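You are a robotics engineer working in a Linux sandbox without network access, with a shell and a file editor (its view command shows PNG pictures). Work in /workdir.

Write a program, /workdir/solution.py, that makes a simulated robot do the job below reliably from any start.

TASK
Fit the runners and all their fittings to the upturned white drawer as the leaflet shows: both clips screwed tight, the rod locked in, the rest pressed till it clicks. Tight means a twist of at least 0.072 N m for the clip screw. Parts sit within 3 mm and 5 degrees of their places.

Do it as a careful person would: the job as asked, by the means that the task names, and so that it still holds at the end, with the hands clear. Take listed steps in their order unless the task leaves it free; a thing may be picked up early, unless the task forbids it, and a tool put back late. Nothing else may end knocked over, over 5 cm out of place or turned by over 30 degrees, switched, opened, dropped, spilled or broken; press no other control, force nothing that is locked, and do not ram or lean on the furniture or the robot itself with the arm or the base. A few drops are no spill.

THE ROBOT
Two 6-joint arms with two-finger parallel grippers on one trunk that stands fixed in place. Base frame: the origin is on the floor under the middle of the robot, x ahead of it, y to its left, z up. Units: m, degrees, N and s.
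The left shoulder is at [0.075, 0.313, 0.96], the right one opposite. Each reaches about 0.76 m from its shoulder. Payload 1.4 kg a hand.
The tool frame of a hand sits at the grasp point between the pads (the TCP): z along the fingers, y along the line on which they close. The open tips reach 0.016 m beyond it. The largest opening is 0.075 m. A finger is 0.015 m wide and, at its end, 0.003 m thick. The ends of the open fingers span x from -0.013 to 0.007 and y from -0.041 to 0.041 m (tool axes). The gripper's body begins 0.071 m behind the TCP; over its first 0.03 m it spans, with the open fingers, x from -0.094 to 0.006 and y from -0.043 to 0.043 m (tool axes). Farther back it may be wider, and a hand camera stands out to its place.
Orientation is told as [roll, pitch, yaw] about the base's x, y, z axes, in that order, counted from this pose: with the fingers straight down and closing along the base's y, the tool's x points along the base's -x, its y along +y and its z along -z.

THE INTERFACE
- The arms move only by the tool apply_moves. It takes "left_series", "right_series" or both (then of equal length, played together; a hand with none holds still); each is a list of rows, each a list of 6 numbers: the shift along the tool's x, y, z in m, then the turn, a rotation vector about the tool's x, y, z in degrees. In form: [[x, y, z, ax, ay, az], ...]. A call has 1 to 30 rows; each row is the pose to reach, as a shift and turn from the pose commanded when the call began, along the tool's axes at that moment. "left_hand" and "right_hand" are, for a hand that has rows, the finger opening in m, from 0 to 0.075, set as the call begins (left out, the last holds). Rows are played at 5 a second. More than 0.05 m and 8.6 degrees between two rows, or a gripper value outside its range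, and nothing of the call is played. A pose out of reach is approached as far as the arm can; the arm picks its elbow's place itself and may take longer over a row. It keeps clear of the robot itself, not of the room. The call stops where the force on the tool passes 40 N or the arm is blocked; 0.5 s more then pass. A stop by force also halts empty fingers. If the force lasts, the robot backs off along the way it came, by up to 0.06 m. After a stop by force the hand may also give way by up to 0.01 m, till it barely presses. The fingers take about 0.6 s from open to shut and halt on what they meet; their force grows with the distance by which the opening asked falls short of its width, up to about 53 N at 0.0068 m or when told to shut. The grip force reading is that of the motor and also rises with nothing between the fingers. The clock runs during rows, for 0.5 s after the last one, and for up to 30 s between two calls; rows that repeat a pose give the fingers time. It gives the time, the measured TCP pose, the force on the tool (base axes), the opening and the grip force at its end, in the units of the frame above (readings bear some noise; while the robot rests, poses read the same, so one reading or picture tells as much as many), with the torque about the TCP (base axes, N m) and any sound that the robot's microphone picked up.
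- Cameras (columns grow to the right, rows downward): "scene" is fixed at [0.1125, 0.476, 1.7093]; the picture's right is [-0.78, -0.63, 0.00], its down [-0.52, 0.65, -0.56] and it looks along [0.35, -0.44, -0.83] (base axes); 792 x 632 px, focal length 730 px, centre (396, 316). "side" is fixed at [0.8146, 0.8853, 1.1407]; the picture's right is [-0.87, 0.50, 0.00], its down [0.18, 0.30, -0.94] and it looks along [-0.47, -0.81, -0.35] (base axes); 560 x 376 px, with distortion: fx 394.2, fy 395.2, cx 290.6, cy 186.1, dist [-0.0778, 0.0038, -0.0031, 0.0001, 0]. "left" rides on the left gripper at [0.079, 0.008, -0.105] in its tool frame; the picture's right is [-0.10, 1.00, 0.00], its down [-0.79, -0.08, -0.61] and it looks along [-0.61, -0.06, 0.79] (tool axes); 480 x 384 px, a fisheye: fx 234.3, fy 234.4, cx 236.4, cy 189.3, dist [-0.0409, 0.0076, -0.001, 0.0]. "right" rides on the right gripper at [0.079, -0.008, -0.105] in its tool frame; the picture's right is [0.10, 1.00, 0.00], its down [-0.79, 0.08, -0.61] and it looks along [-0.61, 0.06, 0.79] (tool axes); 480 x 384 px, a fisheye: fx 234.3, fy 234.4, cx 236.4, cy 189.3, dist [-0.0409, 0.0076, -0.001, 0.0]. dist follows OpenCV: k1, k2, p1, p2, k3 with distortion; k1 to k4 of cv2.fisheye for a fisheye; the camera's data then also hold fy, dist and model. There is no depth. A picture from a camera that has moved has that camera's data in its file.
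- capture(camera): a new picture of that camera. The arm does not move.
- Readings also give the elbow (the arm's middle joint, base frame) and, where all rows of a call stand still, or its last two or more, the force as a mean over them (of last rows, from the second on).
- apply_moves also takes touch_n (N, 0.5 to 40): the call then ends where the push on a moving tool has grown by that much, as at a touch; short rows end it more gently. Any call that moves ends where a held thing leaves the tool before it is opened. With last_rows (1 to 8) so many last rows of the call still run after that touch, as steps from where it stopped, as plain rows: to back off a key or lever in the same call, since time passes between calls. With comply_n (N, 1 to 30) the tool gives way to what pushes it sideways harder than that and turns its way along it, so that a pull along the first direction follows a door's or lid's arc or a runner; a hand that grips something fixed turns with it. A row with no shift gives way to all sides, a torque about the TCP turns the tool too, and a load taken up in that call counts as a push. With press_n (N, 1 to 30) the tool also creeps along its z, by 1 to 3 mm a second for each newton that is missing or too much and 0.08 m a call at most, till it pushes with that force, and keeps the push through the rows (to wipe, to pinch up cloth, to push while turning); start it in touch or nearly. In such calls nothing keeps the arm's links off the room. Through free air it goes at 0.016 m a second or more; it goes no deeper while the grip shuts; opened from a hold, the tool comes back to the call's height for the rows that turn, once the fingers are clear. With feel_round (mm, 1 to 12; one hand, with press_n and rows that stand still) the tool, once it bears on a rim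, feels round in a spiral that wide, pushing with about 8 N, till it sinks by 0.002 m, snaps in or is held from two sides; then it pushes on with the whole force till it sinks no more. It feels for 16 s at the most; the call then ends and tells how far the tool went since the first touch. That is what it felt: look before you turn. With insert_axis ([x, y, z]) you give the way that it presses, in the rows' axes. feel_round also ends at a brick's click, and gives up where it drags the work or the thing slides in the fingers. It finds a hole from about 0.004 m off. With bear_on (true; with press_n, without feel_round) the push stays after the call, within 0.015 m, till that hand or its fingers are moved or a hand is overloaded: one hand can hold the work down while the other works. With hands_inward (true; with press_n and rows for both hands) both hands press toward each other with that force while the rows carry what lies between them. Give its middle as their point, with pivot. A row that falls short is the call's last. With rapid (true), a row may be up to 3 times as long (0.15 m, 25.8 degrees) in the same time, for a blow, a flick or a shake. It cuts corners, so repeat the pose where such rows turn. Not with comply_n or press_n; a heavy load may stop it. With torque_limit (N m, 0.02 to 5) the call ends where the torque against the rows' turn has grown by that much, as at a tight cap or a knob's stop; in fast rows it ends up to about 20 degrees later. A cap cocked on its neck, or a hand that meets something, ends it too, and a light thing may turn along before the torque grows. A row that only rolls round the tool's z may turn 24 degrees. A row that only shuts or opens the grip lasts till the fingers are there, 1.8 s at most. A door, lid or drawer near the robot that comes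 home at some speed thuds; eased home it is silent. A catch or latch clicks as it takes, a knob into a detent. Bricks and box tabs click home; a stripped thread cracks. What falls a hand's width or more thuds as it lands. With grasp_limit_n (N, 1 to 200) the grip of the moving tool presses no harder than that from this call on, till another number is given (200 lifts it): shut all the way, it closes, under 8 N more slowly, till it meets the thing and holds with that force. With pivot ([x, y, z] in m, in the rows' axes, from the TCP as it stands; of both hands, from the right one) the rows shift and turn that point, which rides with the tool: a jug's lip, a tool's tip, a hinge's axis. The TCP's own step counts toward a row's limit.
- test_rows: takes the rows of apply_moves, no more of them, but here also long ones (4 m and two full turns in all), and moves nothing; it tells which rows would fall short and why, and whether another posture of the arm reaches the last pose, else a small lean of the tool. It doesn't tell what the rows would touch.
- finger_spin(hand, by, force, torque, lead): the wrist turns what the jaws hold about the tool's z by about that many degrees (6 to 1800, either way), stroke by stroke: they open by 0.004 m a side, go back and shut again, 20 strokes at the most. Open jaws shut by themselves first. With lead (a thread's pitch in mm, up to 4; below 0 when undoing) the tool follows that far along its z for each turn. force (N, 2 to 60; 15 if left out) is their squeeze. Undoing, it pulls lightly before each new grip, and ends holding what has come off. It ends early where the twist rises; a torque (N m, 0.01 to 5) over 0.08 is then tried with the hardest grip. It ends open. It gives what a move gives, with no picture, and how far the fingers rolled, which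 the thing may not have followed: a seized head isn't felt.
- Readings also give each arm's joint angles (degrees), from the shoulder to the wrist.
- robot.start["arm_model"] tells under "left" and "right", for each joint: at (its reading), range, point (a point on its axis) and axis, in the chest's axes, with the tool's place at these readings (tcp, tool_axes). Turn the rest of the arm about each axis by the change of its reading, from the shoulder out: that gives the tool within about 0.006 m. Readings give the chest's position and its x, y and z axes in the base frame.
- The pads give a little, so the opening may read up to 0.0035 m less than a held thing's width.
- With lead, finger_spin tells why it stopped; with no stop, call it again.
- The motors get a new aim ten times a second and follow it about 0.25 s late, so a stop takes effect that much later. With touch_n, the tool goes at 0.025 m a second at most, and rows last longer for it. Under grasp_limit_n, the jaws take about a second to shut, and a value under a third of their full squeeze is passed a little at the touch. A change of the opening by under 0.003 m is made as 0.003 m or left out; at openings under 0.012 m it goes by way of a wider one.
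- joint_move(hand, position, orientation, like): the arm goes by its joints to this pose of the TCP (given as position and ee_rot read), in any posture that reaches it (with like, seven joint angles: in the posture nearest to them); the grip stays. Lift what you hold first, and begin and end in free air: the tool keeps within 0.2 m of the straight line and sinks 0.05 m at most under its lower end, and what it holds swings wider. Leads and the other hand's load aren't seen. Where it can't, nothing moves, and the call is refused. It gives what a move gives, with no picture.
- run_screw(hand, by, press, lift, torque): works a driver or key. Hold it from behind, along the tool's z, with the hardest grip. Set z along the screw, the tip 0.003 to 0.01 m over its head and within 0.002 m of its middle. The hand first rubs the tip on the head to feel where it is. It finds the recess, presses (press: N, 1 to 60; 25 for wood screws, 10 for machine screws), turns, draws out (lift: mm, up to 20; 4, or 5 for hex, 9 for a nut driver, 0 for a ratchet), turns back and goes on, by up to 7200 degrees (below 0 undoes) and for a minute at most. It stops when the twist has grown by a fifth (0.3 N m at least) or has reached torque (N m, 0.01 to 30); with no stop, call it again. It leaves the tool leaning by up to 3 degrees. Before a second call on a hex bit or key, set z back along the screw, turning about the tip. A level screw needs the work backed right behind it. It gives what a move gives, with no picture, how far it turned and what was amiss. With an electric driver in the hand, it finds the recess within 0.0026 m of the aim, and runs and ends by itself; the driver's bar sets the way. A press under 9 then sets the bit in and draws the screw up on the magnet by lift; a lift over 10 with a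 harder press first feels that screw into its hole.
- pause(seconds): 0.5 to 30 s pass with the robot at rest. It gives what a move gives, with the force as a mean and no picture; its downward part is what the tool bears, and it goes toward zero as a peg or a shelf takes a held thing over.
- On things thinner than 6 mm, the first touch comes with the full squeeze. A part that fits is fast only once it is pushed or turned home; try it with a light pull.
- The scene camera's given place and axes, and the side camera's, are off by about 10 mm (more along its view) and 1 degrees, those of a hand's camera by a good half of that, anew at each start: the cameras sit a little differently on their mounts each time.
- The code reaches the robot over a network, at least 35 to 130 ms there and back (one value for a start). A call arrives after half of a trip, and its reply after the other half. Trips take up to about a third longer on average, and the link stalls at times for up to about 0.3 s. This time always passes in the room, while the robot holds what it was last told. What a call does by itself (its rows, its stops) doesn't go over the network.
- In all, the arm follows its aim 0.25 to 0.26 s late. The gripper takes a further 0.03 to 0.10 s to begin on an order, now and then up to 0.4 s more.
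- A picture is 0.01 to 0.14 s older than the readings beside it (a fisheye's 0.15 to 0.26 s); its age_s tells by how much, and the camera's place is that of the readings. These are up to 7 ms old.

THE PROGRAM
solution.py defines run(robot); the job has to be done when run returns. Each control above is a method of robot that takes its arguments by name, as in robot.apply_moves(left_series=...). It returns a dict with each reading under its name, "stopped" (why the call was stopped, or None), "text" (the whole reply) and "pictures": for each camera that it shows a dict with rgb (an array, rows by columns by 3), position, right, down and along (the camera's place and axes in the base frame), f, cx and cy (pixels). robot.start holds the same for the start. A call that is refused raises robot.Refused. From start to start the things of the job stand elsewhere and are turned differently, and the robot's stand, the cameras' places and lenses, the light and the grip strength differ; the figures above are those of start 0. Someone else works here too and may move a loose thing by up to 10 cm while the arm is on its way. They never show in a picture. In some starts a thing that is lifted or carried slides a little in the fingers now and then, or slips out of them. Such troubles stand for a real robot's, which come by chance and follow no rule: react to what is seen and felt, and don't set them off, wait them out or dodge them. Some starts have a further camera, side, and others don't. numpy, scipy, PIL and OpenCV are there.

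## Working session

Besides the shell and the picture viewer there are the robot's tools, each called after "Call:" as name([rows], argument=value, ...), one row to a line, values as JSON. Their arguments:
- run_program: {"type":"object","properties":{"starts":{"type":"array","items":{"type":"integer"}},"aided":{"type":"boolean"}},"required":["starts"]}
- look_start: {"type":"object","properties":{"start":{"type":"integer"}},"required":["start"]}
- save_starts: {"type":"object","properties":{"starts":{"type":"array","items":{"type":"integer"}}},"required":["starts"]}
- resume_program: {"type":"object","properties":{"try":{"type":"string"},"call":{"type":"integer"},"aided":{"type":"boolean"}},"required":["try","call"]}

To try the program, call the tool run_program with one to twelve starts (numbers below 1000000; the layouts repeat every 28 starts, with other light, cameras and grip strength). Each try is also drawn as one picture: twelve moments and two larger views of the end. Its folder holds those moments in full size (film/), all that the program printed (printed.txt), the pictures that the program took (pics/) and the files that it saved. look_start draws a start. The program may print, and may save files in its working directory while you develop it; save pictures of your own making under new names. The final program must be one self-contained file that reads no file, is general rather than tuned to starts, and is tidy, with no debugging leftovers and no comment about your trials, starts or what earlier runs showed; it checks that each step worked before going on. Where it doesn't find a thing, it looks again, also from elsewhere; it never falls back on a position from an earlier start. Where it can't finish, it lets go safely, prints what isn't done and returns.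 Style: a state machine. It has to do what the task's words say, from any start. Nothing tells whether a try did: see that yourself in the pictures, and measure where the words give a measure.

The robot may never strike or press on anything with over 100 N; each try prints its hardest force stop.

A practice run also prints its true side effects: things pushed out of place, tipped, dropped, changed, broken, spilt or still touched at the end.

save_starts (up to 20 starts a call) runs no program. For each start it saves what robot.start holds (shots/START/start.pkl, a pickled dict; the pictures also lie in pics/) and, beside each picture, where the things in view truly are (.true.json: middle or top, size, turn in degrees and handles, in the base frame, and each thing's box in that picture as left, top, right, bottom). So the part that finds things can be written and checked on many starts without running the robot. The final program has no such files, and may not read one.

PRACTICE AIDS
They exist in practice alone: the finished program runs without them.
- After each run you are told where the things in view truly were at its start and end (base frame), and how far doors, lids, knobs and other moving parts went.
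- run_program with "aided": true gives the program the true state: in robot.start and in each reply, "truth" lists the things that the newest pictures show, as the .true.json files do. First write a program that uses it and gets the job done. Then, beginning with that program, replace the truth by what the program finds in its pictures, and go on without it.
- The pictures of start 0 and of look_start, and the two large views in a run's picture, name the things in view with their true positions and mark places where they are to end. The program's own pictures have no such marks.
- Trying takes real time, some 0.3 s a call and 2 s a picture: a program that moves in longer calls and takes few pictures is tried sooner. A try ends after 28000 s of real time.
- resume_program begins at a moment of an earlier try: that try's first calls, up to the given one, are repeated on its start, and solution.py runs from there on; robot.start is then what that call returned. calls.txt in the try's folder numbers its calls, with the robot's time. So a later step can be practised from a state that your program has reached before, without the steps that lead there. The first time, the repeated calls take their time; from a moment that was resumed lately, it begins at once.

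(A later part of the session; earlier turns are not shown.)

```bash
cd /workdir && cat src/e_arm.py src/g_space.py
```

```text
# ---------------------------------------------------------------- one arm

PLAY = np.radians([0.35, 1.2, 0.9, 0.7, 0.55, 0.6])
SPRING = vec(80, 80, 80, 10, 10, 10)
SHAKE = PLAY * vec(1, -1, 1, -1, 1, 1)
SWINGS = (1.9, -1.45, 0.9)
USUAL_BIAS = np.radians([0.03, 0.1, 0.2, 0, 0, 0.08])
FLOOR = LOW + vec(0.02, 0.02, 0.33, 0.02, 0.02, 0.02)


class Calibration:
    """Learns the true tool pose, in the board frame, for the joint angles that are read.

    The state holds the base's pose, joint offsets, the tool's offset, backlash, sag and a local remainder.
    """

    SPREAD = np.r_[[0.025, 0.025, 0.012], np.radians([1, 1, 2]), np.radians([0.6, 1.0, 1.0, 3.5, 2.0, 1.5]), [0.003, 0.003, 0.005],
                   np.radians([1.0] * 3), np.radians([0.08] * 6), np.radians([0, 1.5, 1.5, 4.0, 2.0, 0])]
    USUAL = np.r_[np.zeros(14), 0.005, np.zeros(3), np.radians([0.22, 0.08, 0.03, 0.08, 0.13, 0.08, 0, 2.0, -1.0, 5.0, 2.5, 0])]
    LOCAL = np.r_[[0.0006] * 3, np.radians([0.12] * 3)]

    def __init__(self, hand, board):
        self.hand, self.start, self.pivot = hand, inv(board), vec(0, 0.2 * SIGN[hand], 0.1)
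        self.x = np.r_[self.USUAL, np.zeros(6)]
        self.P = np.diag(np.r_[self.SPREAD, self.LOCAL] ** 2)
        self.last, self.base = None, self.start

    def _kept(self, q):
        return 0.0 if self.last is None else math.exp(-norm(q - self.last) / 0.5)

    def _bent(self, q, lag=0.0):
        return q + self.x[6:12] + self.x[18:24] * np.tanh(lag / PLAY) + self.x[24:30] * levers(q)

    def _features(self, q, lag):
        T, none = self.true(q, lag), np.zeros((3, 3))
        J, R = np.kron(np.eye(2), self.base[:3, :3]) @ jacobian(self.hand, self._bent(q[None], lag)[0]), T[:3, :3]
        lever = np.cross(np.eye(3), T[:3, 3] - self.pivot).T
        return np.hstack([np.r_[np.eye(3), none], np.r_[lever, np.eye(3)], J, np.r_[R, none], np.r_[none, R],
                          J * np.tanh(lag / PLAY), J * levers(q[None])])

    def doubt(self, q):
        F = self._features(q, 0.0)
        return F @ self.P[:-6, :-6] @ F.T + np.diag(self.LOCAL ** 2)

    def true_many(self, q, lag=0.0):
        R, p = forward_many(self.hand, self._bent(q, lag))
        return self.base[:3, :3] @ R @ exp3(self.x[15:18]), apply(self.base, p + R @ self.x[12:15])

    def true(self, q, lag=0.0):
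        (R,), (p,) = self.true_many(q[None], lag)
        return nudge(self._kept(q) * self.x[-6:], p) @ pose(R, p)

    def joints_many(self, R, p):
        """Joint angles, and their room, at which the tool truly has these many poses."""
        back = inv(self.base)
        R = back[:3, :3] @ R @ exp3(-self.x[15:18])
        q = bent = solve_many(self.hand, R, apply(back, p) - R @ self.x[12:15])
        for _ in range(3):
            q = q + bent - self._bent(q)
        return q, np.where(bent[:, 2] > FORE_BEND + 0.05, room_of(self.hand, q), -10)

    def joints(self, T):
        q = self.joints_many(T[None, :3, :3], T[None, :3, 3])[0][0]
        T = nudge(-self._kept(q) * self.x[-6:], T[:3, 3]) @ T
        return self.joints_many(T[None, :3, :3], T[None, :3, 3])[0][0]

    def learn(self, q, lag, T, before, after):
        """Takes in a tool pose T that was fitted under the covariance before and came out with the covariance after."""
        kept, expected = self._kept(q), self.true(q, lag)
        fade = np.r_[np.ones(len(self.x) - 6), [kept] * 6]
        self.x, self.P, self.last = self.x * fade, self.P * np.outer(fade, fade), q
        self.P[-6:, -6:] += np.diag(self.LOCAL ** 2 * (1.03 - kept ** 2))
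        H, miss = np.c_[self._features(q, lag), np.eye(6)], offset_of(T @ inv(expected), expected[:3, 3])
        if miss @ np.linalg.solve(before, miss) > 20:
            self.P[:2, :2] += 0.5 * np.outer(miss[:2], miss[:2])
            self.P[-6:, -6:] += 0.25 * np.outer(miss, miss)
        news = np.linalg.inv(after) - np.linalg.inv(before)
        gain = self.P @ H.T @ np.linalg.inv(np.eye(6) + news @ H @ self.P @ H.T)
        self.x, self.P = self.x + gain @ np.linalg.solve(after, miss), self.P - gain @ news @ H @ self.P
        self.base = nudge(self.x[:6], self.pivot) @ self.start


class Arm:
    """Moves one hand. Its joints are soft springs with friction, so fine moves shake them loose."""

    def __init__(self, robot, hand, board):
        self.robot, self.hand, self.side = robot, hand, SIGN[hand]
        self.gripper, self.calibration = Gripper(hand), Calibration(hand, board)
        self.mount = self.gripper.camera
        self.opening, self.heard, self.bias, self.adrift = WIDEST, [], USUAL_BIAS, False
        self.burden, self.burden_at = 0.0, np.zeros(3)
        self.rest = solve(hand, pose(DOWN, (0.27, 0.42 * self.side, 0.97)))
        self.take(robot.start)
        self.command = self.read

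    def take(self, reply):
        self.reply, self.read = reply, read_pose(self.hand, reply)
        self.q = solve(self.hand, self.read)
        self.listen(reply)
        self.width, self.squeeze = reply[self.hand + '_grip_width'], reply[self.hand + '_grasp_force']
        self.force = np.array(reply.get(self.hand + '_mean force', reply[self.hand + '_ft_force']))

    def listen(self, reply):
        self.heard += re.findall('snap|click|pop|crack|thud', str(reply.get('heard', '')))

    def lag(self):
        return np.clip(self.q - solve(self.hand, self.command), -2 * PLAY, 2 * PLAY)

    def pose(self):
        return self.calibration.true(self.q, self.lag())

    def joints_for(self, T):
        return self.calibration.joints(T)

    def play(self, path, opening=None, **options):
        """Commands these joint angles in turn, one a row; tells whether all were played."""
        poses = []
        for q in path:
            T, before = forward(self.hand, np.clip(q, FLOOR, HIGH - 0.02)), poses[-1] if poses else self.command
            shift, swing = gap(before, T)
            n = int(max(shift / 0.048, swing / 8.3) / (3 if options.get('rapid') else 1)) + 1
            poses += [blend(before, T, (i + 1) / n) for i in range(n)]
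        if opening is not None:
            self.opening = options[self.hand + '_hand'] = float(np.clip(opening, 0, WIDEST))
        for first in range(0, len(poses), 30):
            rows = poses[first:first + 30]
            self.take(self.robot.apply_moves(**{self.hand + '_series': rows_of(self.command, rows)}, **options))
            self.command = rows[-1]
            if self.reply['stopped'] or any('out of reach' in key for key in self.reply):
                self.command, self.adrift = self.read, True
                return False
        return True

    def hold(self, rows=1, opening=None, **options):
        return self.play([solve(self.hand, self.command)] * rows, opening, **options)

    def flex(self, q, force, point):
        """How far the joints give under a force at a point of the tool."""
        lever = forward(self.hand, q)[:3, :3] @ point
        return jacobian(self.hand, q).T @ np.r_[force, np.cross(lever, force)] / SPRING

    def aim(self, q):
        """The command under which the arm, with what it carries, rests at these joint angles."""
        return q - self.bias - self.flex(q, -self.burden * EZ, self.burden_at)

    def led(self, path):
        """Rows along these joint angles in which each joint's command leads it by its friction's play."""
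        return [self.aim(q) + PLAY * np.clip((q - before) / 0.003, -1, 1) for before, q in zip([self.q] + path, path)]

    def glide(self, goals, opening=None):
        """Goes through these joint angles, straight in joint space."""
        path, q = [], self.q
        for goal in goals:
            middle = [forward(self.hand, q + (goal - q) * s) for s in (0, 0.5, 1)]
            shift, swing = np.add(gap(*middle[:2]), gap(*middle[1:]))
            n = int(max(shift / 0.04, swing / 7.5, np.abs(goal - q).max() / 0.2)) + 1
            path += [q + (goal - q) * (i + 1) / n for i in range(n)]
            q = goal
        path = self.led(path)
        done = self.play(path + path[-1:] * 2, opening)
        self.adrift |= np.abs((self.q - q) / PLAY).max() > 3
        return done

    @staticmethod
    def shaken(centres, sizes):
        """Rows that swing every joint about these centres, by so many times its friction's play."""
        return [q + size * SHAKE for q, size in zip(centres, sizes) for _ in (0, 1)]

    def through(self, poses, size=1.25):
        """Rows that lead through these true poses, swinging so that friction doesn't bend the way."""
        return self.shaken([self.aim(self.joints_for(T)) for T in poses], size * (-1.0) ** np.arange(len(poses), 0, -1))

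    def settle(self, T, by=(), opening=None, first=(), **options):
        """Comes to rest at the true pose T in free air, by way of some poses; learns what its command is off by."""
        goal = self.joints_for(T)
        q = self.aim(goal)
        done = self.play(list(first) + self.through(by) + self.shaken([q] * 3, SWINGS) + [q], opening, **options)
        if done and self.adrift:
            self.command, self.adrift = forward(self.hand, self.aim(self.q)), False
        elif done:
            self.bias = self.bias + 0.5 * np.clip(self.q - goal, -0.7 * PLAY, 0.7 * PLAY)
        return done

    def land(self, T, point, force, by=(), drift=0.0):
        """Shakes the hand to rest just over the pose T, lowers it by the shoulder alone and bears on lightly at the point."""
        goal = self.joints_for(T)
        lower = np.eye(6)[1] / -jacobian(self.hand, goal)[2, 1]
        over, down = self.aim(goal) - drift - 0.003 * lower, 0.004 * lower + PLAY * np.eye(6)[1]
        load, wrist = self.flex(goal, -force * EZ, apply(inv(T), point)), SHAKE * (SPRING < 20)
        bearing = [over + down + share * load + swing * wrist for share, swing in ((0.6, 1), (1, 1), (1, -1), (1, -1), (1, 0))]
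        return self.play(self.through(by) + self.shaken([over] * 3, SWINGS) + [over + 0.6 * down, over + down] + bearing)

    def miss(self, T):
        return self.pose()[:3, 3] - T[:3, 3]

    def pushing(self, T, force, point):
        """The command that makes the tool, held at T, push with this force through this point."""
        q = self.joints_for(T)
        return self.aim(q) + self.flex(q, force, apply(inv(T), point))

    def view(self):
        reply = self.robot.capture(camera=self.hand)
        self.listen(reply)
        view = View(reply['pictures'][self.hand])
        view.T = self.pose() @ self.mount
        view.own = self.gripper.bodies(self.width, inv(self.mount))
        return view

    def find_mount(self, picture):
        """Takes the camera's true place on the gripper from the outlines of the fingers; tells how well they fit."""
        view, bodies = View(picture), self.gripper.bodies(self.width)
        view.T = self.gripper.camera
        eye, prior = view.T[:3, 3], stiffness((0.004, 0.004, 0.009), 0.45, view.T[:3, :3])
        fit = max((Fit([view], bodies, [], eye, prior, start, (6, 4, 2.5, 1.5, 1.5)) for start in best_moves(view, bodies, eye, prior)),
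                  key=lambda fit: fit.score)
        self.mount = inv(fit.M) @ view.T
        return fit.score


# ---------------------------------------------------------------- free space

MARGINS = (0.5, 1.5, 2.5, 4, 6, 9, 13, 18)
HEADROOM = (0.3, 0.7, 1.0, 1.2, 4, 8, 12, 17)
BALLS = (21, 35, 47)
CORNER, CELLS = vec(-0.48, -0.68), (940, 1360)
TRAVEL = 5


def hand_points():
    """Points on a hand's skin in mm, with the finger that carries each and how much extra room it wants."""
    rows = []
    profile = np.array(FINGER)[::-1]
    for z in (TIP / MM, 8, 5, 2, -1, -4, -8, -13, -18, -24, -30, -37, -45, -53, -62, -71):
        near, far, a, b, c, d = (np.interp(z, profile[:, 0], profile[:, k]) for k in range(1, 7))
        zone = int(z < -6) + int(z < -32)
        for s in np.linspace(0, 1, 2 + int((near - far) / (7, 10, 20)[zone])):
            skin = [c + s * (d - c)] + [a + s * (b - a)] * (s in (0, 1))
            rows += [[near + s * (far - near), side * y, z, side, zone] for y in skin for side in (1, -1)]
    rows += [[x, y, z, 0, 2] for x in (-94, -69, -44, -19, 6) for y in (-43, 0, 43) for z in (-71, -86, -101) if y or x in (-94, 6)]
    rows += [[-88, 0, -115, 0, 2], [10, 0, -114, 0, 3], [35, 0, -114, 0, 3], [58, 0, -114, 0, 3]]
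    return np.array(sorted(rows, key=lambda row: row[4]), np.float32)


SKIN = hand_points()
TIP_SKIN = int((SKIN[:, 4] == 0).sum())


def skin_at(R, p, opening, rows=SKIN):
    points = (rows[:, :3] * MM) @ R.transpose(0, 2, 1).astype(np.float32) + p[:, None].astype(np.float32)
    return points + rows[:, 3:4] * (R[:, :, 1] * (np.asarray(opening) / 2).reshape(-1, 1)).astype(np.float32)[:, None]


def paint_heights(heights, bodies):
    for body in bodies:
        for s in body.shape.solids:
            if s.flat:
                continue
            V = apply(body.T, s.V)
            low = np.clip(np.floor((V[:, :2].min(0) - CORNER) / MM), 0, CELLS).astype(int)
            high = np.clip(np.ceil((V[:, :2].max(0) - CORNER) / MM), 0, CELLS).astype(int)
            x, y = (CORNER[k] + (np.arange(low[k], high[k]) + 0.5) * MM for k in (0, 1))
            top, bottom = np.full((len(x), len(y)), 1.0), np.full((len(x), len(y)), -1.0)
            for n, d in zip(s.N @ body.T[:3, :3].T, s.D):
                level = -(d - n @ body.T[:3, 3] + n[0] * x[:, None] + n[1] * y) / (n[2] if abs(n[2]) > 1e-5 else 1e-5)
                top, bottom = (np.minimum(top, level), bottom) if n[2] > -1e-5 else (top, np.maximum(bottom, level))
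            window = heights[low[0]:high[0], low[1]:high[1]]
            np.maximum(window, np.where(top >= bottom, top * 1e4, -1000).astype(np.int16), out=window)
    return heights


def ground_heights():
    """The table with the leaflets behind the board and the room's sides, in tenths of a mm."""
    x, y = np.meshgrid(*[CORNER[k] / MM + np.arange(CELLS[k]) + 0.5 for k in (0, 1)], indexing='ij')
    heights = np.where(x > -196, 0.0, -100.0)
    behind = x - np.where(y > -5, 285, 232)
    heights = np.where(behind > 0, np.minimum(1.74 * behind, 270), heights)
    heights[(y > 640) & (x > -196)] = 100
    heights[y < -585] = 600
    return (heights * 10).astype(np.int16)


def disk(radius):
    s = np.arange(-int(radius + 0.5), int(radius + 0.5) + 1)
    return (np.hypot(s[:, None], s) <= radius + 0.5).astype(np.uint8)


class Space:
    """Height maps of what stands on the table, grown by several margins."""

    def __init__(self, ground, bodies):
        self.heights = grown = paint_heights(ground.copy(), bodies)
        self.fine = np.empty((len(MARGINS), *CELLS), np.int16)
        reached = 0
        for k, (margin, headroom) in enumerate(zip(MARGINS, HEADROOM)):
            grown, reached = cv2.dilate(grown, disk(int(margin + 0.5) - reached)), int(margin + 0.5)
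            self.fine[k] = grown + int(10 * headroom)
        small = cv2.dilate(self.heights, np.ones((4, 4), np.uint8), anchor=(0, 0))[::4, ::4]
        self.coarse = np.array([np.max([cv2.dilate(small, disk(s * r / 4)) + int(10 * r * math.sqrt(1 - max(s - 0.2, 0) ** 2))
                                        for s in (0.3, 0.55, 0.8, 1.0)], 0) for r in BALLS])

    @staticmethod
    def cells(points, size=1):
        i, j = (np.clip(((points[..., k] - CORNER[k]) * (1000 / size)).astype(np.int32), 0, CELLS[k] // size - 1) for k in (0, 1))
        return i * (CELLS[1] // size) + j

    def height(self, points, level=None):
        return (self.heights if level is None else self.fine[level]).ravel()[self.cells(np.asarray(points))] * 1e-4

    def levels(self, points, zones, most):
        """For each set of points, how many of the margins it keeps: 0 means that it strikes something."""
        cells, z = self.cells(points) + zones * self.heights.size, points[..., 2] * 1e4
        kept, alive = np.zeros(len(points), int), np.arange(len(points))
        for level in range(most):
            at = np.minimum(cells[alive] + level * self.heights.size, cells[alive] % self.heights.size + self.fine[1:].size)
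            alive = alive[(z[alive] > self.fine.ravel()[at]).all(1)]
            kept[alive] += 1
        return kept

    def clearance(self, hand, R, p, q, opening, most=4, spare=0.0):
        """The number of margins that the hand keeps at each of these poses."""
        opening = np.broadcast_to(opening, len(p))
        centres, sizes = balls_at(hand, R, p, q), np.array([0, 1, 1, 2, 2, 2])
        over = centres[..., 2] - self.coarse.ravel()[self.cells(centres, 4) + sizes * self.coarse[0].size] * 1e-4
        kept = np.where(over.min(1) > spare, most, 0)
        for rows in (SKIN[:TIP_SKIN], SKIN[TIP_SKIN:]):
            alive = np.flatnonzero(kept)
            for i in np.array_split(alive, 1 + len(alive) // 2000):
                kept[i] = np.minimum(kept[i], self.levels(skin_at(R[i], p[i], opening[i], rows), rows[:, 4].astype(np.int32), most))
        return kept

    def sight(self, eyes, point):
        """Whether the point can be seen from each of these places."""
        s = np.r_[np.arange(0.004, 0.04, 0.004), np.arange(0.04, 0.2, 0.01)]
        ways = (eyes - point) / np.linalg.norm(eyes - point, axis=1, keepdims=True)
        line = point + ways[:, None] * s[:, None]
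        return (line[..., 2] > self.height(line)).all(1)


def stack(poses):
    poses = np.asarray(poses)
    return poses[:, :3, :3], poses[:, :3, 3]


def route(arm, space, goal, load=None):
    """Joint angles to pass on the way to the joint angles goal, clear of everything; load is points in the tool frame."""
    hand, start = arm.hand, arm.q

    def raised(q, height, back):
        T = forward(hand, q)
        inward = unit((shoulder(hand) - T[:3, 3]) * vec(1, 1, 0))
        return np.clip(solve(hand, shifted(T, height * EZ + back * inward)), FLOOR + 0.06, HIGH - 0.06)

    def kept(stops):
        path = np.vstack([np.linspace(a, b, 2 + int(np.abs(b - a).max() / 0.03)) for a, b in zip(stops, stops[1:])])
        R, p = arm.calibration.true_many(path)
        levels = space.clearance(hand, R, p, path, arm.opening, TRAVEL + 1, 0.006)
        if load is not None:
            levels = np.minimum(levels, space.levels(load @ R.transpose(0, 2, 1) + p[:, None], 0, TRAVEL + 1))
        ends = [np.linalg.norm(p - p[k], axis=1) + 0.15 * np.abs(path - path[k]).max(1) for k in (0, -1)]
        wanted = np.minimum(np.minimum(levels[0] + ends[0] // 0.02, levels[-1] + ends[1] // 0.02), TRAVEL + 1)
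        room = room_of(hand, path)
        cramped = np.maximum(min(room[0], room[-1], 2.0) - 0.5 - room, 0).sum()
        overboard = 0 if load is None else np.maximum(min(p[0, 0], p[-1, 0], -0.15) - 0.012 - p[:, 0], 0).sum() / 0.05
        floor = np.minimum(np.minimum(p[0, 2] + 0.3 * ends[0], p[-1, 2] + 0.3 * ends[1]) - 0.008, 0.065)
        skimming = np.maximum(floor - p[:, 2], 0).sum() / 0.03
        return float(np.sum(np.maximum(wanted - levels, 0) ** 2 * (1 + 3 * (levels < 2))) + cramped + overboard + skimming)

    plans = [[start, goal]]
    low = [forward(hand, q)[2, 3] - TABLE_HEIGHT for q in (start, goal)]
    for top in (0.06, 0.1, 0.14, 0.18, 0.22, 0.27):
        for back in (0.0, 0.05, -0.06, -0.12):
            lifts = [[raised(q, h, back * (h > 0.03)) for h in sorted({min(top - z, 0.03), top - z}) if h > 0]
                     for q, z in zip((start, goal), low)]
            plans.append([start] + lifts[0] + lifts[1][::-1] + [goal])
    for top in (0.2, 0.27):
        lifts = [raised(q, max(top - z, 0), 0) for q, z in zip((start, goal), low)]
        plans.append([start, lifts[0], arm.rest, lifts[1], goal])
    faults = []
    for plan in plans:
        faults.append(kept(plan))
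        if faults[-1] == 0:
            break
    return plans[int(np.argmin(faults))][1:], min(faults)


def attitudes(leans, step):
    """Tool orientations: every lean in every direction, with every roll."""
    turns = [turn(EZ, a) @ turn(EY, -lean) @ turn(EZ, roll - a) @ DOWN for lean in leans
             for a in np.arange(0, 360, 360 / max(1, round(360 * math.sin(math.radians(lean)) / step)))
             for roll in np.arange(-180, 180, step)]
    return np.array(turns)


VIEW_ATTITUDES = attitudes((0, 15, 30, 45, 60), 20)
VIEW_RAYS = np.array([[0, -0.15, 1], [0, -0.5, 1], [0.45, -0.25, 1], [-0.45, -0.25, 1], [0, 0.1, 1]])


def viewpoint(arm, space, point, distance, others=(), steep=1.0):
    """Joint angles from which the hand's camera sees the point well, and from another side than the others did."""
    rays = VIEW_RAYS / np.linalg.norm(VIEW_RAYS, axis=1, keepdims=True)
    spots = np.vstack([apply(arm.mount, rays * distance * s) for s in (1, 1.25, 1.6, 2.1)])
    R = np.repeat(VIEW_ATTITUDES, len(spots), 0)
    p = point - (VIEW_ATTITUDES @ spots.T).transpose(0, 2, 1).reshape(-1, 3)
    q, room = arm.calibration.joints_many(R, p)
    eyes = p + R @ arm.mount[:3, 3]
    far = np.linalg.norm(eyes - point, axis=1)
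    ways = (eyes - point) / far[:, None]
    cost = 3 * np.log(far / distance) + steep * 3 * (1 - ways[:, 2]) + 0.5 * np.abs(q - arm.q).max(1) \
        + np.tile([0, 0.2, 0.3, 0.3, 0.3], len(p) // len(rays))
    for eye in others:
        cost += 4 * np.exp(-(np.degrees(np.arccos(np.clip(ways @ unit(eye - point), -1, 1))) / 32) ** 2)
    tips = p[:, 2] + TIP * R[:, 2, 2] - 0.04 * np.abs(R[:, 2, 1])
    order = np.flatnonzero((room > 4) & (tips > max(point[2] + 0.022, 0.036)))
    order = order[np.argsort(cost[order])][:1500]
    if not len(order):
        return None
    free = space.clearance(arm.hand, R[order], p[order], q[order], WIDEST, TRAVEL + 3, 0.012) > TRAVEL + 2
    hidden = sum(~space.sight(eyes[order], point + d * EZ) for d in (0.0, 0.006, 0.014))
    total = cost[order] + hidden + 100 * ~free
    return q[order[total.argmin()]] if total.min() < 50 else None
```

```bash
cd /workdir && cat src/f_scene.py src/i_find.py
```

```text
# ---------------------------------------------------------------- what is known of the scene

class Part:
    """One part: where it belongs, where it is (T) and in what state: slot, loose, lost, held, set (in its holes) or home."""

    def __init__(self, kind, hand):
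        self.kind, self.hand, self.side = kind, hand, SIGN[hand]
        self.name = kind.name if kind.name == 'rod' else f'{hand} {kind.name}'
        self.shape = Shape(mirrored(kind.solids(self.side), self.side), 3 if kind.name in ('runner', 'rod') else 1.5)
        flip = vec(1, self.side, 1) * MM
        self.slot = pose(None, kind.slot * flip)
        self.seat = pose(turn(EZ, 90) if kind.name == 'rod' else None, kind.seat * flip)
        self.T, self.state = self.slot, 'slot'
        self.axis = EX if kind.name == 'rod' else EZ if kind.folds == ROUND else None
        spins = [np.eye(3)] if self.axis is None else [turn(self.axis, a) for a in range(0, 360, 15)]
        self.twins = np.array([turn(EZ, a) @ R for a in (0, 180)[:max(kind.folds, 1)] for R in spins])
        self.hull = self.shape.V[ConvexHull(self.shape.V).vertices]
        self.balance = np.average([s.V.mean(0) for s in self.shape.solids], 0, [ConvexHull(s.V).volume for s in self.shape.solids])
        self.rests, self.grips = self._rests(), None
        self.pegs = vec(0, 0, 0) if kind.name == 'rod' else self.shape.V[self.shape.V[:, 2] < -MM].mean(0) * vec(1, 1, 0)
        self.hint, self.failed, self.tries = None, [], 0

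    def _rests(self):
        """The part's downward directions when it lies on a flat top, each with the tilt that it then survives."""
        V = self.hull
        if self.axis is not None:
            V = V[np.abs(V[:, 1]) < 0.01 * MM]
            V = np.vstack([V + 0.05 * EY, V - 0.05 * EY])
        hull, rests = ConvexHull(V), []
        for e in hull.equations:
            height = -(e[:3] @ self.balance + e[3])
            if any(between(e[:3], d) < 2 for down, _ in rests for d in self.twins @ down) or height > 0.04:
                continue
            flat = (V[np.abs(V @ e[:3] + e[3]) < 0.05 * MM] - self.balance) @ facing(e[:3]).T
            margin = math.degrees(math.atan2(-ConvexHull(flat[:, :2]).equations[:, 2].max(), height))
            if margin > 2:
                rests.append((e[:3], margin))
        return rests

    def body(self, T=None):
        return Body(self.shape, self.T if T is None else T, self.name)

    def nearest(self, T, goal):
        """Of the poses that look the same as T, the one nearest to goal."""
        R = max(T[:3, :3] @ self.twins, key=lambda R: np.sum(R * goal[:3, :3]))
        if self.axis is not None:
            R = R @ exp3(self.axis * (log3(R.T @ goal[:3, :3]) @ self.axis))
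        return pose(R, T[:3, 3])

    def apart(self, A, B):
        """How far the part's farthest point moves from one pose to the other."""
        return float(np.linalg.norm(apply(self.nearest(A, B), self.hull) - apply(B, self.hull), axis=1).max())


def facing(down):
    """The least turn that makes this direction point down."""
    axis = np.cross(down, -EZ)
    return turn(axis if norm(axis) > 1e-6 else EY, between(down, -EZ))


class Scene:
    def __init__(self):
        self.table = Body(Shape(table_solids(), 20), np.eye(4), 'table')
        self.board = Body(Shape(board_solids(), 4), np.eye(4), 'board')
        self.driver = Body(Shape(driver_solids(), 10), np.eye(4), 'driver')
        self.drawer = Body(Shape(drawer_solids(), 3), np.eye(4), 'drawer')
        self.parts = [Part(kind, hand) for kind in KINDS.values() for hand in SIGN if (kind.name, hand) != ('rod', 'right')]

    def part(self, kind, hand):
        return next(p for p in self.parts if p.kind.name == kind and p.hand == hand)

    def bodies(self, *states, without=None):
        return [p.body() for p in self.parts if p.state in states and p is not without]

    def landmarks(self, without=None):
        return [self.board, self.drawer] + self.bodies('slot', 'home', without=without)

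    def surroundings(self, without=None):
        return [self.table, self.driver] + self.bodies('loose', 'set', without=without)

    def locate(self, view, covariance, without=None, start=None):
        """Corrects a view's pose by the board and what is fixed on it; covariance is about the camera's place."""
        moving, fixed, eye = self.landmarks(without), self.surroundings(without), view.T[:3, 3]
        prior = np.linalg.inv(covariance)

        def merit(fit):
            x = offset_of(fit.M, eye)
            return fit.score - min(0.012 * x @ prior @ x, 0.15 if fit.count > 300 else 1.0)

        spread = view.focal[0] * (math.sqrt(np.trace(covariance[3:, 3:])) + math.sqrt(np.trace(covariance[:3, :3])) / 0.2)
        fits = [Fit([view], moving, fixed, eye, prior, start, (5, 3.5, 2.5, 1.5))]
        if merit(fits[0]) < 0.55 or spread > 10 and start is None:
            for start in best_swings(view, moving, fixed, min(max(2 * spread, 10), 36), (-4, -2, 0, 2, 4) if spread > 12 else (0,), 3):
                fits.append(Fit([view], moving, fixed, eye, prior, start, (10, 8, 6, 4, 2.5, 1.5)))
                if merit(fits[-1]) > 0.6:
                    break
        best = max(fits, key=merit)
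        return best, merit(best)


def about(covariance, old, new):
    """The covariance of a shift and turn about one point, told about another."""
    A = np.eye(6)
    A[:3, 3:] = np.cross(np.eye(3), new - old).T
    return A @ covariance @ A.T


def look(arm, scene, without=None, load=None):
    """A picture from the hand whose pose is found from the scene; the arm learns from it. load is a body in the tool frame."""
    view, tool = arm.view(), arm.pose()
    fingers = view.own
    view.own = fingers + ([] if load is None else [load.moved(inv(arm.mount))])
    eye = view.T[:3, 3]
    doubt = 4 * about(arm.calibration.doubt(arm.q), tool[:3, 3], eye)
    start = search_board(view, scene, np.eye(4), 0.09, 8)[1] if arm.calibration.last is None else None
    fit, view.score = scene.locate(view, doubt, without, start)
    if view.score > 0.4 and fit.count > 60:
        view.T = inv(fit.M) @ view.T
        tool = view.T @ inv(arm.mount)
        arm.calibration.learn(arm.q, arm.lag(), tool, *(about(C, eye, tool[:3, 3]) for C in (doubt, fit.covariance)))
    view.tool, view.own = tool, fingers
    return view


def search_board(view, scene, middle, reach, swing):
    """The score and the pose of the board that fits the view best, within this reach and swing of a pose."""
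    bodies = [scene.board, scene.drawer]
    edges = Edges(view, [b.moved(middle) for b in bodies], [scene.table.moved(middle)] + view.riders(), 150)
    if len(edges) < 20:
        return 0.0, middle
    steps = np.linspace(-reach, reach, 41 if reach < 0.1 else 61)
    shifts = np.array([[x, y, 0] for x in steps for y in steps])
    places, totals = [], []
    for yaw in np.linspace(-swing, swing, 2 * round(swing / 3) + 1):
        M = nudge(np.r_[0, 0, 0, 0, 0, math.radians(yaw)], middle[:3, 3])
        P, _, normal = edges.place(M)
        pixels = view.project((P[:, None] + shifts).reshape(-1, 3))
        pure = edges.response(pixels.reshape(len(P), -1, 2), normal, 2.5)[1] * view.inside(pixels).reshape(len(P), -1)
        totals.append(edges.weight @ (pure ** 2 / (pure ** 2 + 2.0 ** 2)))
        places += [shifted(M @ middle, shift) for shift in shifts]
    found = []
    for i in np.argsort(-np.concatenate(totals))[:200]:
        if len(found) < 4 and all(gap(places[i], T)[0] > 0.1 * reach + 0.005 for _, T, _ in found):
            fit = Fit([view], [b.moved(places[i]) for b in bodies], [], places[i][:3, 3], stiffness(0.02, 2),
                      None, (14, 10, 8, 6, 4, 2.5, 1.5))
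            found.append((fit.score * (fit.count > 150), places[i], fit.M @ places[i]))
    return max(found, key=lambda f: f[0])[::2]


def find_board(pictures, scene):
    """The board's pose in the base frame from the first picture that shows it, or None."""
    for camera in ('scene', 'side', 'left', 'right'):
        if camera in pictures:
            view = View(pictures[camera])
            score, T = search_board(view, scene, pose(None, (0.45, 0, TABLE_HEIGHT)), 0.24, 18)
            if score > 0.35:
                eye = view.T[:3, 3]
                ray = T[:3, 3] - eye
                return pose(turn(EZ, math.degrees(math.atan2(T[1, 0], T[0, 0]))), eye + ray * (TABLE_HEIGHT - eye[2]) / ray[2])
    return None


# ---------------------------------------------------------------- finding parts

WOOD, NEUTRAL, RED, ORANGE, BLUE = range(5)
WOODEN = ('table', 'board', 'block', 'walnut', 'pit')
FAMILY = np.array([WOOD if name in WOODEN else {'red': RED, 'orange': ORANGE, 'blue': BLUE}.get(name, NEUTRAL) for name in PAINTS])
TINTS = {'board': (0, 0, 0), 'table': (-0.2, -0.26, -0.26), 'white': (0.17, 0.3, 0.54)}
LIGHTNESS = {'black': -1.05, 'steel': -0.2, 'grey': -0.25, 'ivory': 0.1}


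def main_paint(part):
    return part.shape.solids[0].paint


def colours_of(view, bodies):
    """Each pixel's colour family and lightness, judged against the wood and the drawer in the same picture."""
    if view.colours is None:
        logs = np.log(cv2.GaussianBlur(view.rgb, (0, 0), 0.7) + 3)
        y, x = np.mgrid[4:view.height:8, 4:view.width:8].reshape(2, -1)
        rays = view.rays(np.c_[x, y])
        depth, _, _, paint, _ = cast(view.T[:3, 3], rays, bodies)
        paint[~view.inside(np.c_[x, y]) | ~on_table(view.T[:3, 3] + rays * np.minimum(depth, 9)[:, None])] = 0
        known = [logs[y, x][paint == PAINT[name]] - tint for name, tint in TINTS.items()]
        known = np.vstack(known) if sum(map(len, known)) > 10 else np.log(COLOURS[[PAINT['board']]])
        logs -= np.median(known - known[:, 1:2], 0) + np.median(known[:, 1])
        red, blue = logs[..., 0] - logs[..., 1], logs[..., 2] - logs[..., 1]
        cool, light = blue - red, logs[..., 1]
        rules = [(red > 0.26) & (blue < -0.55 * red) & (cool < np.interp(light, (-1.8, -0.8), (-1.3, -0.55))), (red > 0.5), cool > 0.75,
                 cool > np.interp(light, (-1.9, -1.5, -1.15, -0.5), (-0.25, -0.12, 0.02, 0.16))]
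        view.colours = np.select(rules, [ORANGE, RED, BLUE, NEUTRAL], WOOD).astype(np.uint8), light
    return view.colours


def on_table(points):
    """Whether points lie where nothing but the table and the job's things is to be seen."""
    x, y = points[:, 0], points[:, 1]
    behind = np.where(y > 0, 0.283, 0.235) + 0.2 * (np.abs(y) > 0.54)
    return (points[:, 2] > -0.001) & (x > -0.1945) & (x < behind) & (y > -0.6) & (y < 0.58)


class Patch:
    """The pixels of a view round a place: what is known to lie there, and where something else shows."""

    def __init__(self, view, scene, part=None, centre=None, radius=None):
        bodies = scene.landmarks(part) + scene.surroundings(part) + view.riders()
        family, light = colours_of(view, bodies)
        self.view, self.eye = view, view.T[:3, 3]
        low, high = vec(0, 0), vec(view.width, view.height)
        if centre is not None:
            middle, reach = view.project(centre)[0], 1.15 * view.focal[0] * radius / max(norm(centre - self.eye), 0.05) + 3
            low, high = np.clip(middle - reach, low, high - 4), np.clip(middle + reach, low + 4, high)
        window = np.s_[int(low[1]):int(high[1]), int(low[0]):int(high[0])]
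        y, x = np.mgrid[window]
        self.size, self.pixels = x.shape, np.c_[x.ravel(), y.ravel()].astype(float)
        self.rays = view.rays(self.pixels)
        self.depth, _, _, paint, normal = cast(self.eye, self.rays, bodies)
        self.behind = self.eye + self.rays * np.minimum(self.depth, 9)[:, None]
        fair = view.inside(self.pixels) & on_table(self.behind) & self._shrunk(self.depth > 0.095, 4)
        wood = self._shrunk(fair & (FAMILY[paint] == WOOD) & (paint > 0))
        white = self._shrunk(fair & (paint == PAINT['white']) & (normal[:, 2] > 0.9))
        self.rgb, self.light, shows = view.rgb[window], light[window].ravel(), family[window].ravel()
        dark = self.light < (np.median(self.light[white]) if white.any() else 0) - 0.45
        self.plain = wood | white
        self.shows = np.where(wood | white & ((shows != NEUTRAL) | dark), shows, WOOD)
        self.shows[white & (shows == WOOD) & dark] = NEUTRAL
        self.family = shows

    def _shrunk(self, mask, by=2):
        return cv2.erode(mask.reshape(self.size).astype(np.uint8), disk(by)).ravel() > 0

    def blobs(self, family):
        """The connected areas of one colour family, as lists of pixel numbers."""
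        mask = cv2.morphologyEx((self.shows == family).reshape(self.size).astype(np.uint8), cv2.MORPH_OPEN, disk(0.9))
        count, labels = cv2.connectedComponents(cv2.dilate(mask, disk(1.4)))
        labels = (labels * mask).ravel()
        at = np.flatnonzero(labels)
        return [at[labels[at] == k] for k in range(1, count)]

    def filled(self, mask):
        """The mask with those pixels of its blurred rim that are more like its inside than like what lies round it."""
        def mean(where):
            weight = where.reshape(self.size).astype(np.float32)
            share = cv2.GaussianBlur(weight, (0, 0), 2.0)[..., None] + 1e-6
            return cv2.GaussianBlur(self.rgb * weight[..., None], (0, 0), 2.0) / share

        rim = ~self._shrunk(~mask, 2)
        inside, outside = (((self.rgb - mean(where)) ** 2).sum(2).ravel() for where in (mask, ~rim))
        return mask | rim & self.plain & (inside < outside)

    def drawn(self, body):
        """The pixels in which the body would show, and the colour family of each."""
        depth, _, _, paint, _ = cast(self.eye, self.rays, [body])
        return depth < self.depth + 0.001, FAMILY[paint]

    def cover(self, body):
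        """How many of the body's pixels lie before a plain background, and how many of those have its colours."""
        drawn, family = self.drawn(body)
        drawn &= self.plain
        return vec(drawn.sum(), (self.shows == family)[drawn].sum())


class Spot:
    """A place where a picture shows something that isn't accounted for."""

    def __init__(self, patch, pixels, family):
        behind = patch.behind[pixels]
        ray = unit(patch.rays[pixels].mean(0))
        self.ground = float(np.percentile(behind[:, 2], 30))
        far = (self.ground + 0.007 - patch.eye[2]) / min(ray[2], -0.05)
        self.place, self.family, self.far = patch.eye + far * ray, family, far
        self.area = len(pixels) * (far / patch.view.focal[0]) ** 2
        self.light = float(np.median(patch.light[pixels]))
        self.girth = math.sqrt(np.linalg.eigvalsh(np.cov(patch.pixels[pixels].T))[0] + 0.1) * 4 * far / patch.view.focal[0]

    def unlike(self, part):
        """How badly the spot's size and shade suit the part."""
        paint = main_paint(part)
        if FAMILY[paint] != self.family:
            return math.inf
        size = math.log(self.area / (0.22 * ConvexHull(part.hull).area))
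        shade = self.light - LIGHTNESS.get(list(PAINTS)[paint], self.light)
        return (size / (1.1 if size < 0 else 0.5)) ** 2 + (shade / 0.55) ** 2 + self.far / 0.25


def spots_in(view, scene, part=None):
    patch = Patch(view, scene, part)
    spots = [Spot(patch, pixels, family) for family in (NEUTRAL, RED, ORANGE, BLUE) for pixels in patch.blobs(family) if len(pixels) > 14]
    return [s for s in spots if s.area > 25 * MM * MM and s.girth > 0.0045 and s.far < 0.42]


def even_turns(step):
    """Downward directions spread evenly over the sphere."""
    n = int(41253 / step ** 2)
    z, a = 1 - (2 * np.arange(n) + 1) / n, np.arange(n) * math.pi * (3 - math.sqrt(5))
    return np.c_[np.sqrt(1 - z * z) * np.cos(a), np.sqrt(1 - z * z) * np.sin(a), z]


def orientations(part):
    """Orientations to try for a loose part, each with the number of its rest, or -1 if it leans."""
    if part.axis is None:
        downs = even_turns(13)
    else:
        downs = np.array([turn(EY, a) @ part.axis for a in range(0, 181, 6)])
    yaws = lambda step: np.array([turn(EZ, a) for a in range(0, 360, step)])
    flat = np.vstack([yaws(4) @ facing(down) for down, _ in part.rests])
    others = np.vstack([yaws(12) @ facing(down) for down in downs])
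    return np.vstack([flat, others]), np.r_[np.repeat(np.arange(len(part.rests)), 90), np.full(len(others), -1)]


class Sighting:
    """The pose of a part near a place, from its outline and edges in some views."""

    def __init__(self, part, views, scene, space, place):
        self.part, self.views, self.space = part, views, space
        self.fixed = scene.landmarks(part) + scene.surroundings(part)
        self.patches = [Patch(v, scene, part, place, 1.5 * part.shape.radius + 0.012) for v in views]
        self.masks = [self._mask(patch, place) for patch in self.patches]
        self.score, self.lead, self.T = 0.0, 0.0, None
        if max(mask.sum() for mask in self.masks) < 20:
            return
        self.ranked = sorted((self.polished(*guess) for guess in self._guesses()), key=lambda found: -found[0])
        self.score, self.T = self.ranked[0][:2]
        self.lead = self.score - max([s for s, T, *_ in self.ranked if part.apart(T, self.T) > 0.004], default=0.0)

    def _mask(self, patch, place):
        mask, way = np.zeros(len(patch.pixels), bool), unit(place - patch.eye)
        blobs = patch.blobs(FAMILY[main_paint(self.part)])
        misses = [np.linalg.norm(patch.rays[b] - way, axis=1).min() * norm(place - patch.eye) for b in blobs]
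        near = [(len(b) / (1 + (miss / 0.006) ** 2), i) for i, (b, miss) in enumerate(zip(blobs, misses)) if miss < 0.02]
        if near:
            first = blobs[max(near)[1]]
            for b in blobs:
                spread = np.linalg.norm(patch.rays[b] - patch.rays[first].mean(0), axis=1).max() * norm(place - patch.eye)
                mask[b] = b is first or (spread < self.part.shape.radius and len(b) > 8)
            mask = patch.filled(mask)
            patch.shows[mask] = FAMILY[main_paint(self.part)]
        return mask

    def _tangents(self):
        """Planes through the cameras that touch the outline, and whether the part surely ends there."""
        normals, offsets, sure, grounds = [], [], [], []
        for patch, mask in zip(self.patches, self.masks):
            if mask.sum() < 20:
                continue
            px, ground = patch.pixels[mask], np.percentile(patch.behind[mask, 2], 20)
            hidden = (~patch.plain | (patch.behind[:, 2] > ground + 0.003)) & ~mask
            hidden = cv2.dilate(hidden.reshape(patch.size).astype(np.uint8), disk(2)).ravel()[mask] > 0
            grounds.append(ground)
            for a in np.arange(16) * math.pi / 8:
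                u = vec(math.cos(a), math.sin(a))
                i = (px @ u).argmax()
                edge = px[i] + 0.5 * u
                rays = patch.view.rays(np.array([edge, edge + vec(-u[1], u[0])]))
                normals.append(unit(np.cross(rays[1], rays[0])))
                offsets.append(normals[-1] @ patch.eye)
                sure.append(not hidden[i])
        return np.array(normals), np.array(offsets), np.array(sure), min(grounds)

    def _guesses(self):
        part, family = self.part, FAMILY[main_paint(self.part)]
        N, D, sure, ground = self._tangents()
        V = np.vstack([s.V for s in part.shape.solids if FAMILY[s.paint] == family])
        V = V[ConvexHull(V).vertices].astype(np.float32)
        R, rests = orientations(part)
        reach = np.vstack([((N @ some).astype(np.float32) @ V.T).max(2) for some in np.array_split(R, 1 + len(R) // 500)])
        A, b = np.vstack([N, EZ]), np.c_[D - reach, ground - (R[:, 2] @ part.hull.T).min(1)]
        weight = np.r_[np.where(sure, 1, 0.02), 6.0]
        p = b * weight @ A @ np.linalg.inv(A.T @ (A * weight[:, None]))
        miss = (p @ A.T - b) / MM
        miss[:, :-1] = np.where(sure, miss[:, :-1], np.minimum(miss[:, :-1], 0))
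        cost = np.log1p((miss / 0.8) ** 2).mean(1)
        corners = part.hull[::1 + len(part.hull) // 24] @ R.transpose(0, 2, 1) + p[:, None]
        cost += 0.5 * (corners[..., 2] < self.space.height(corners) - 0.003).mean(1)
        guesses = []
        for wanted, more in [(rests == k, 1) for k, rest in enumerate(part.rests) if rest[1] > 9] + [(rests >= 0, 4), (rests < 0, 6)]:
            count = len(guesses) + more
            for i in np.flatnonzero(wanted)[np.argsort(cost[wanted])][:400]:
                T = pose(R[i], p[i])
                if len(guesses) < count and all(angle(part.nearest(T, G)[:3, :3].T @ G[:3, :3]) > 22 for G, _ in guesses):
                    guesses.append((T, part.rests[rests[i]][1] if rests[i] >= 0 else 0))
        return guesses

    def polished(self, T, steadiness):
        """A guess moved on to the pictures' edges, with its score; steadiness is the tilt that its rest survives, if it has one."""
        part, flat = self.part, steadiness > 0
        prior = stiffness((0.0015, 0.0015, 0.0004), (1.5, 1.5, 8)) if flat else stiffness((0.0015, 0.0015, 0.001), 8)
        body = part.body(T)
        fit = Fit(self.views, [body], self.fixed, body.centre(), prior, None, (4, 2.5, 1.5), 150)
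        T = fit.M @ T
        both = either = 0
        for patch, mask in zip(self.patches, self.masks):
            drawn, family = patch.drawn(part.body(T))
            drawn &= patch.plain
            both += (drawn & (patch.shows == family)).sum()
            either += (drawn | mask).sum()
        overlap = both / max(either, 1)
        corners = apply(T, part.hull)
        lowest = (corners[:, 2] - self.space.height(corners)).min()
        leans = self.space.height(corners, 2).max() > corners[:, 2].min() + 0.005
        unlikely = np.interp(steadiness, (5, 15), (0.06, 0)) if flat else 0.045 if leans else 0.1
        return 0.6 * overlap + 0.4 * fit.score - unlikely - 0.02 * min(max(abs(lowest) / MM - 1.5, 0), 2), T, overlap, fit.score, flat
```

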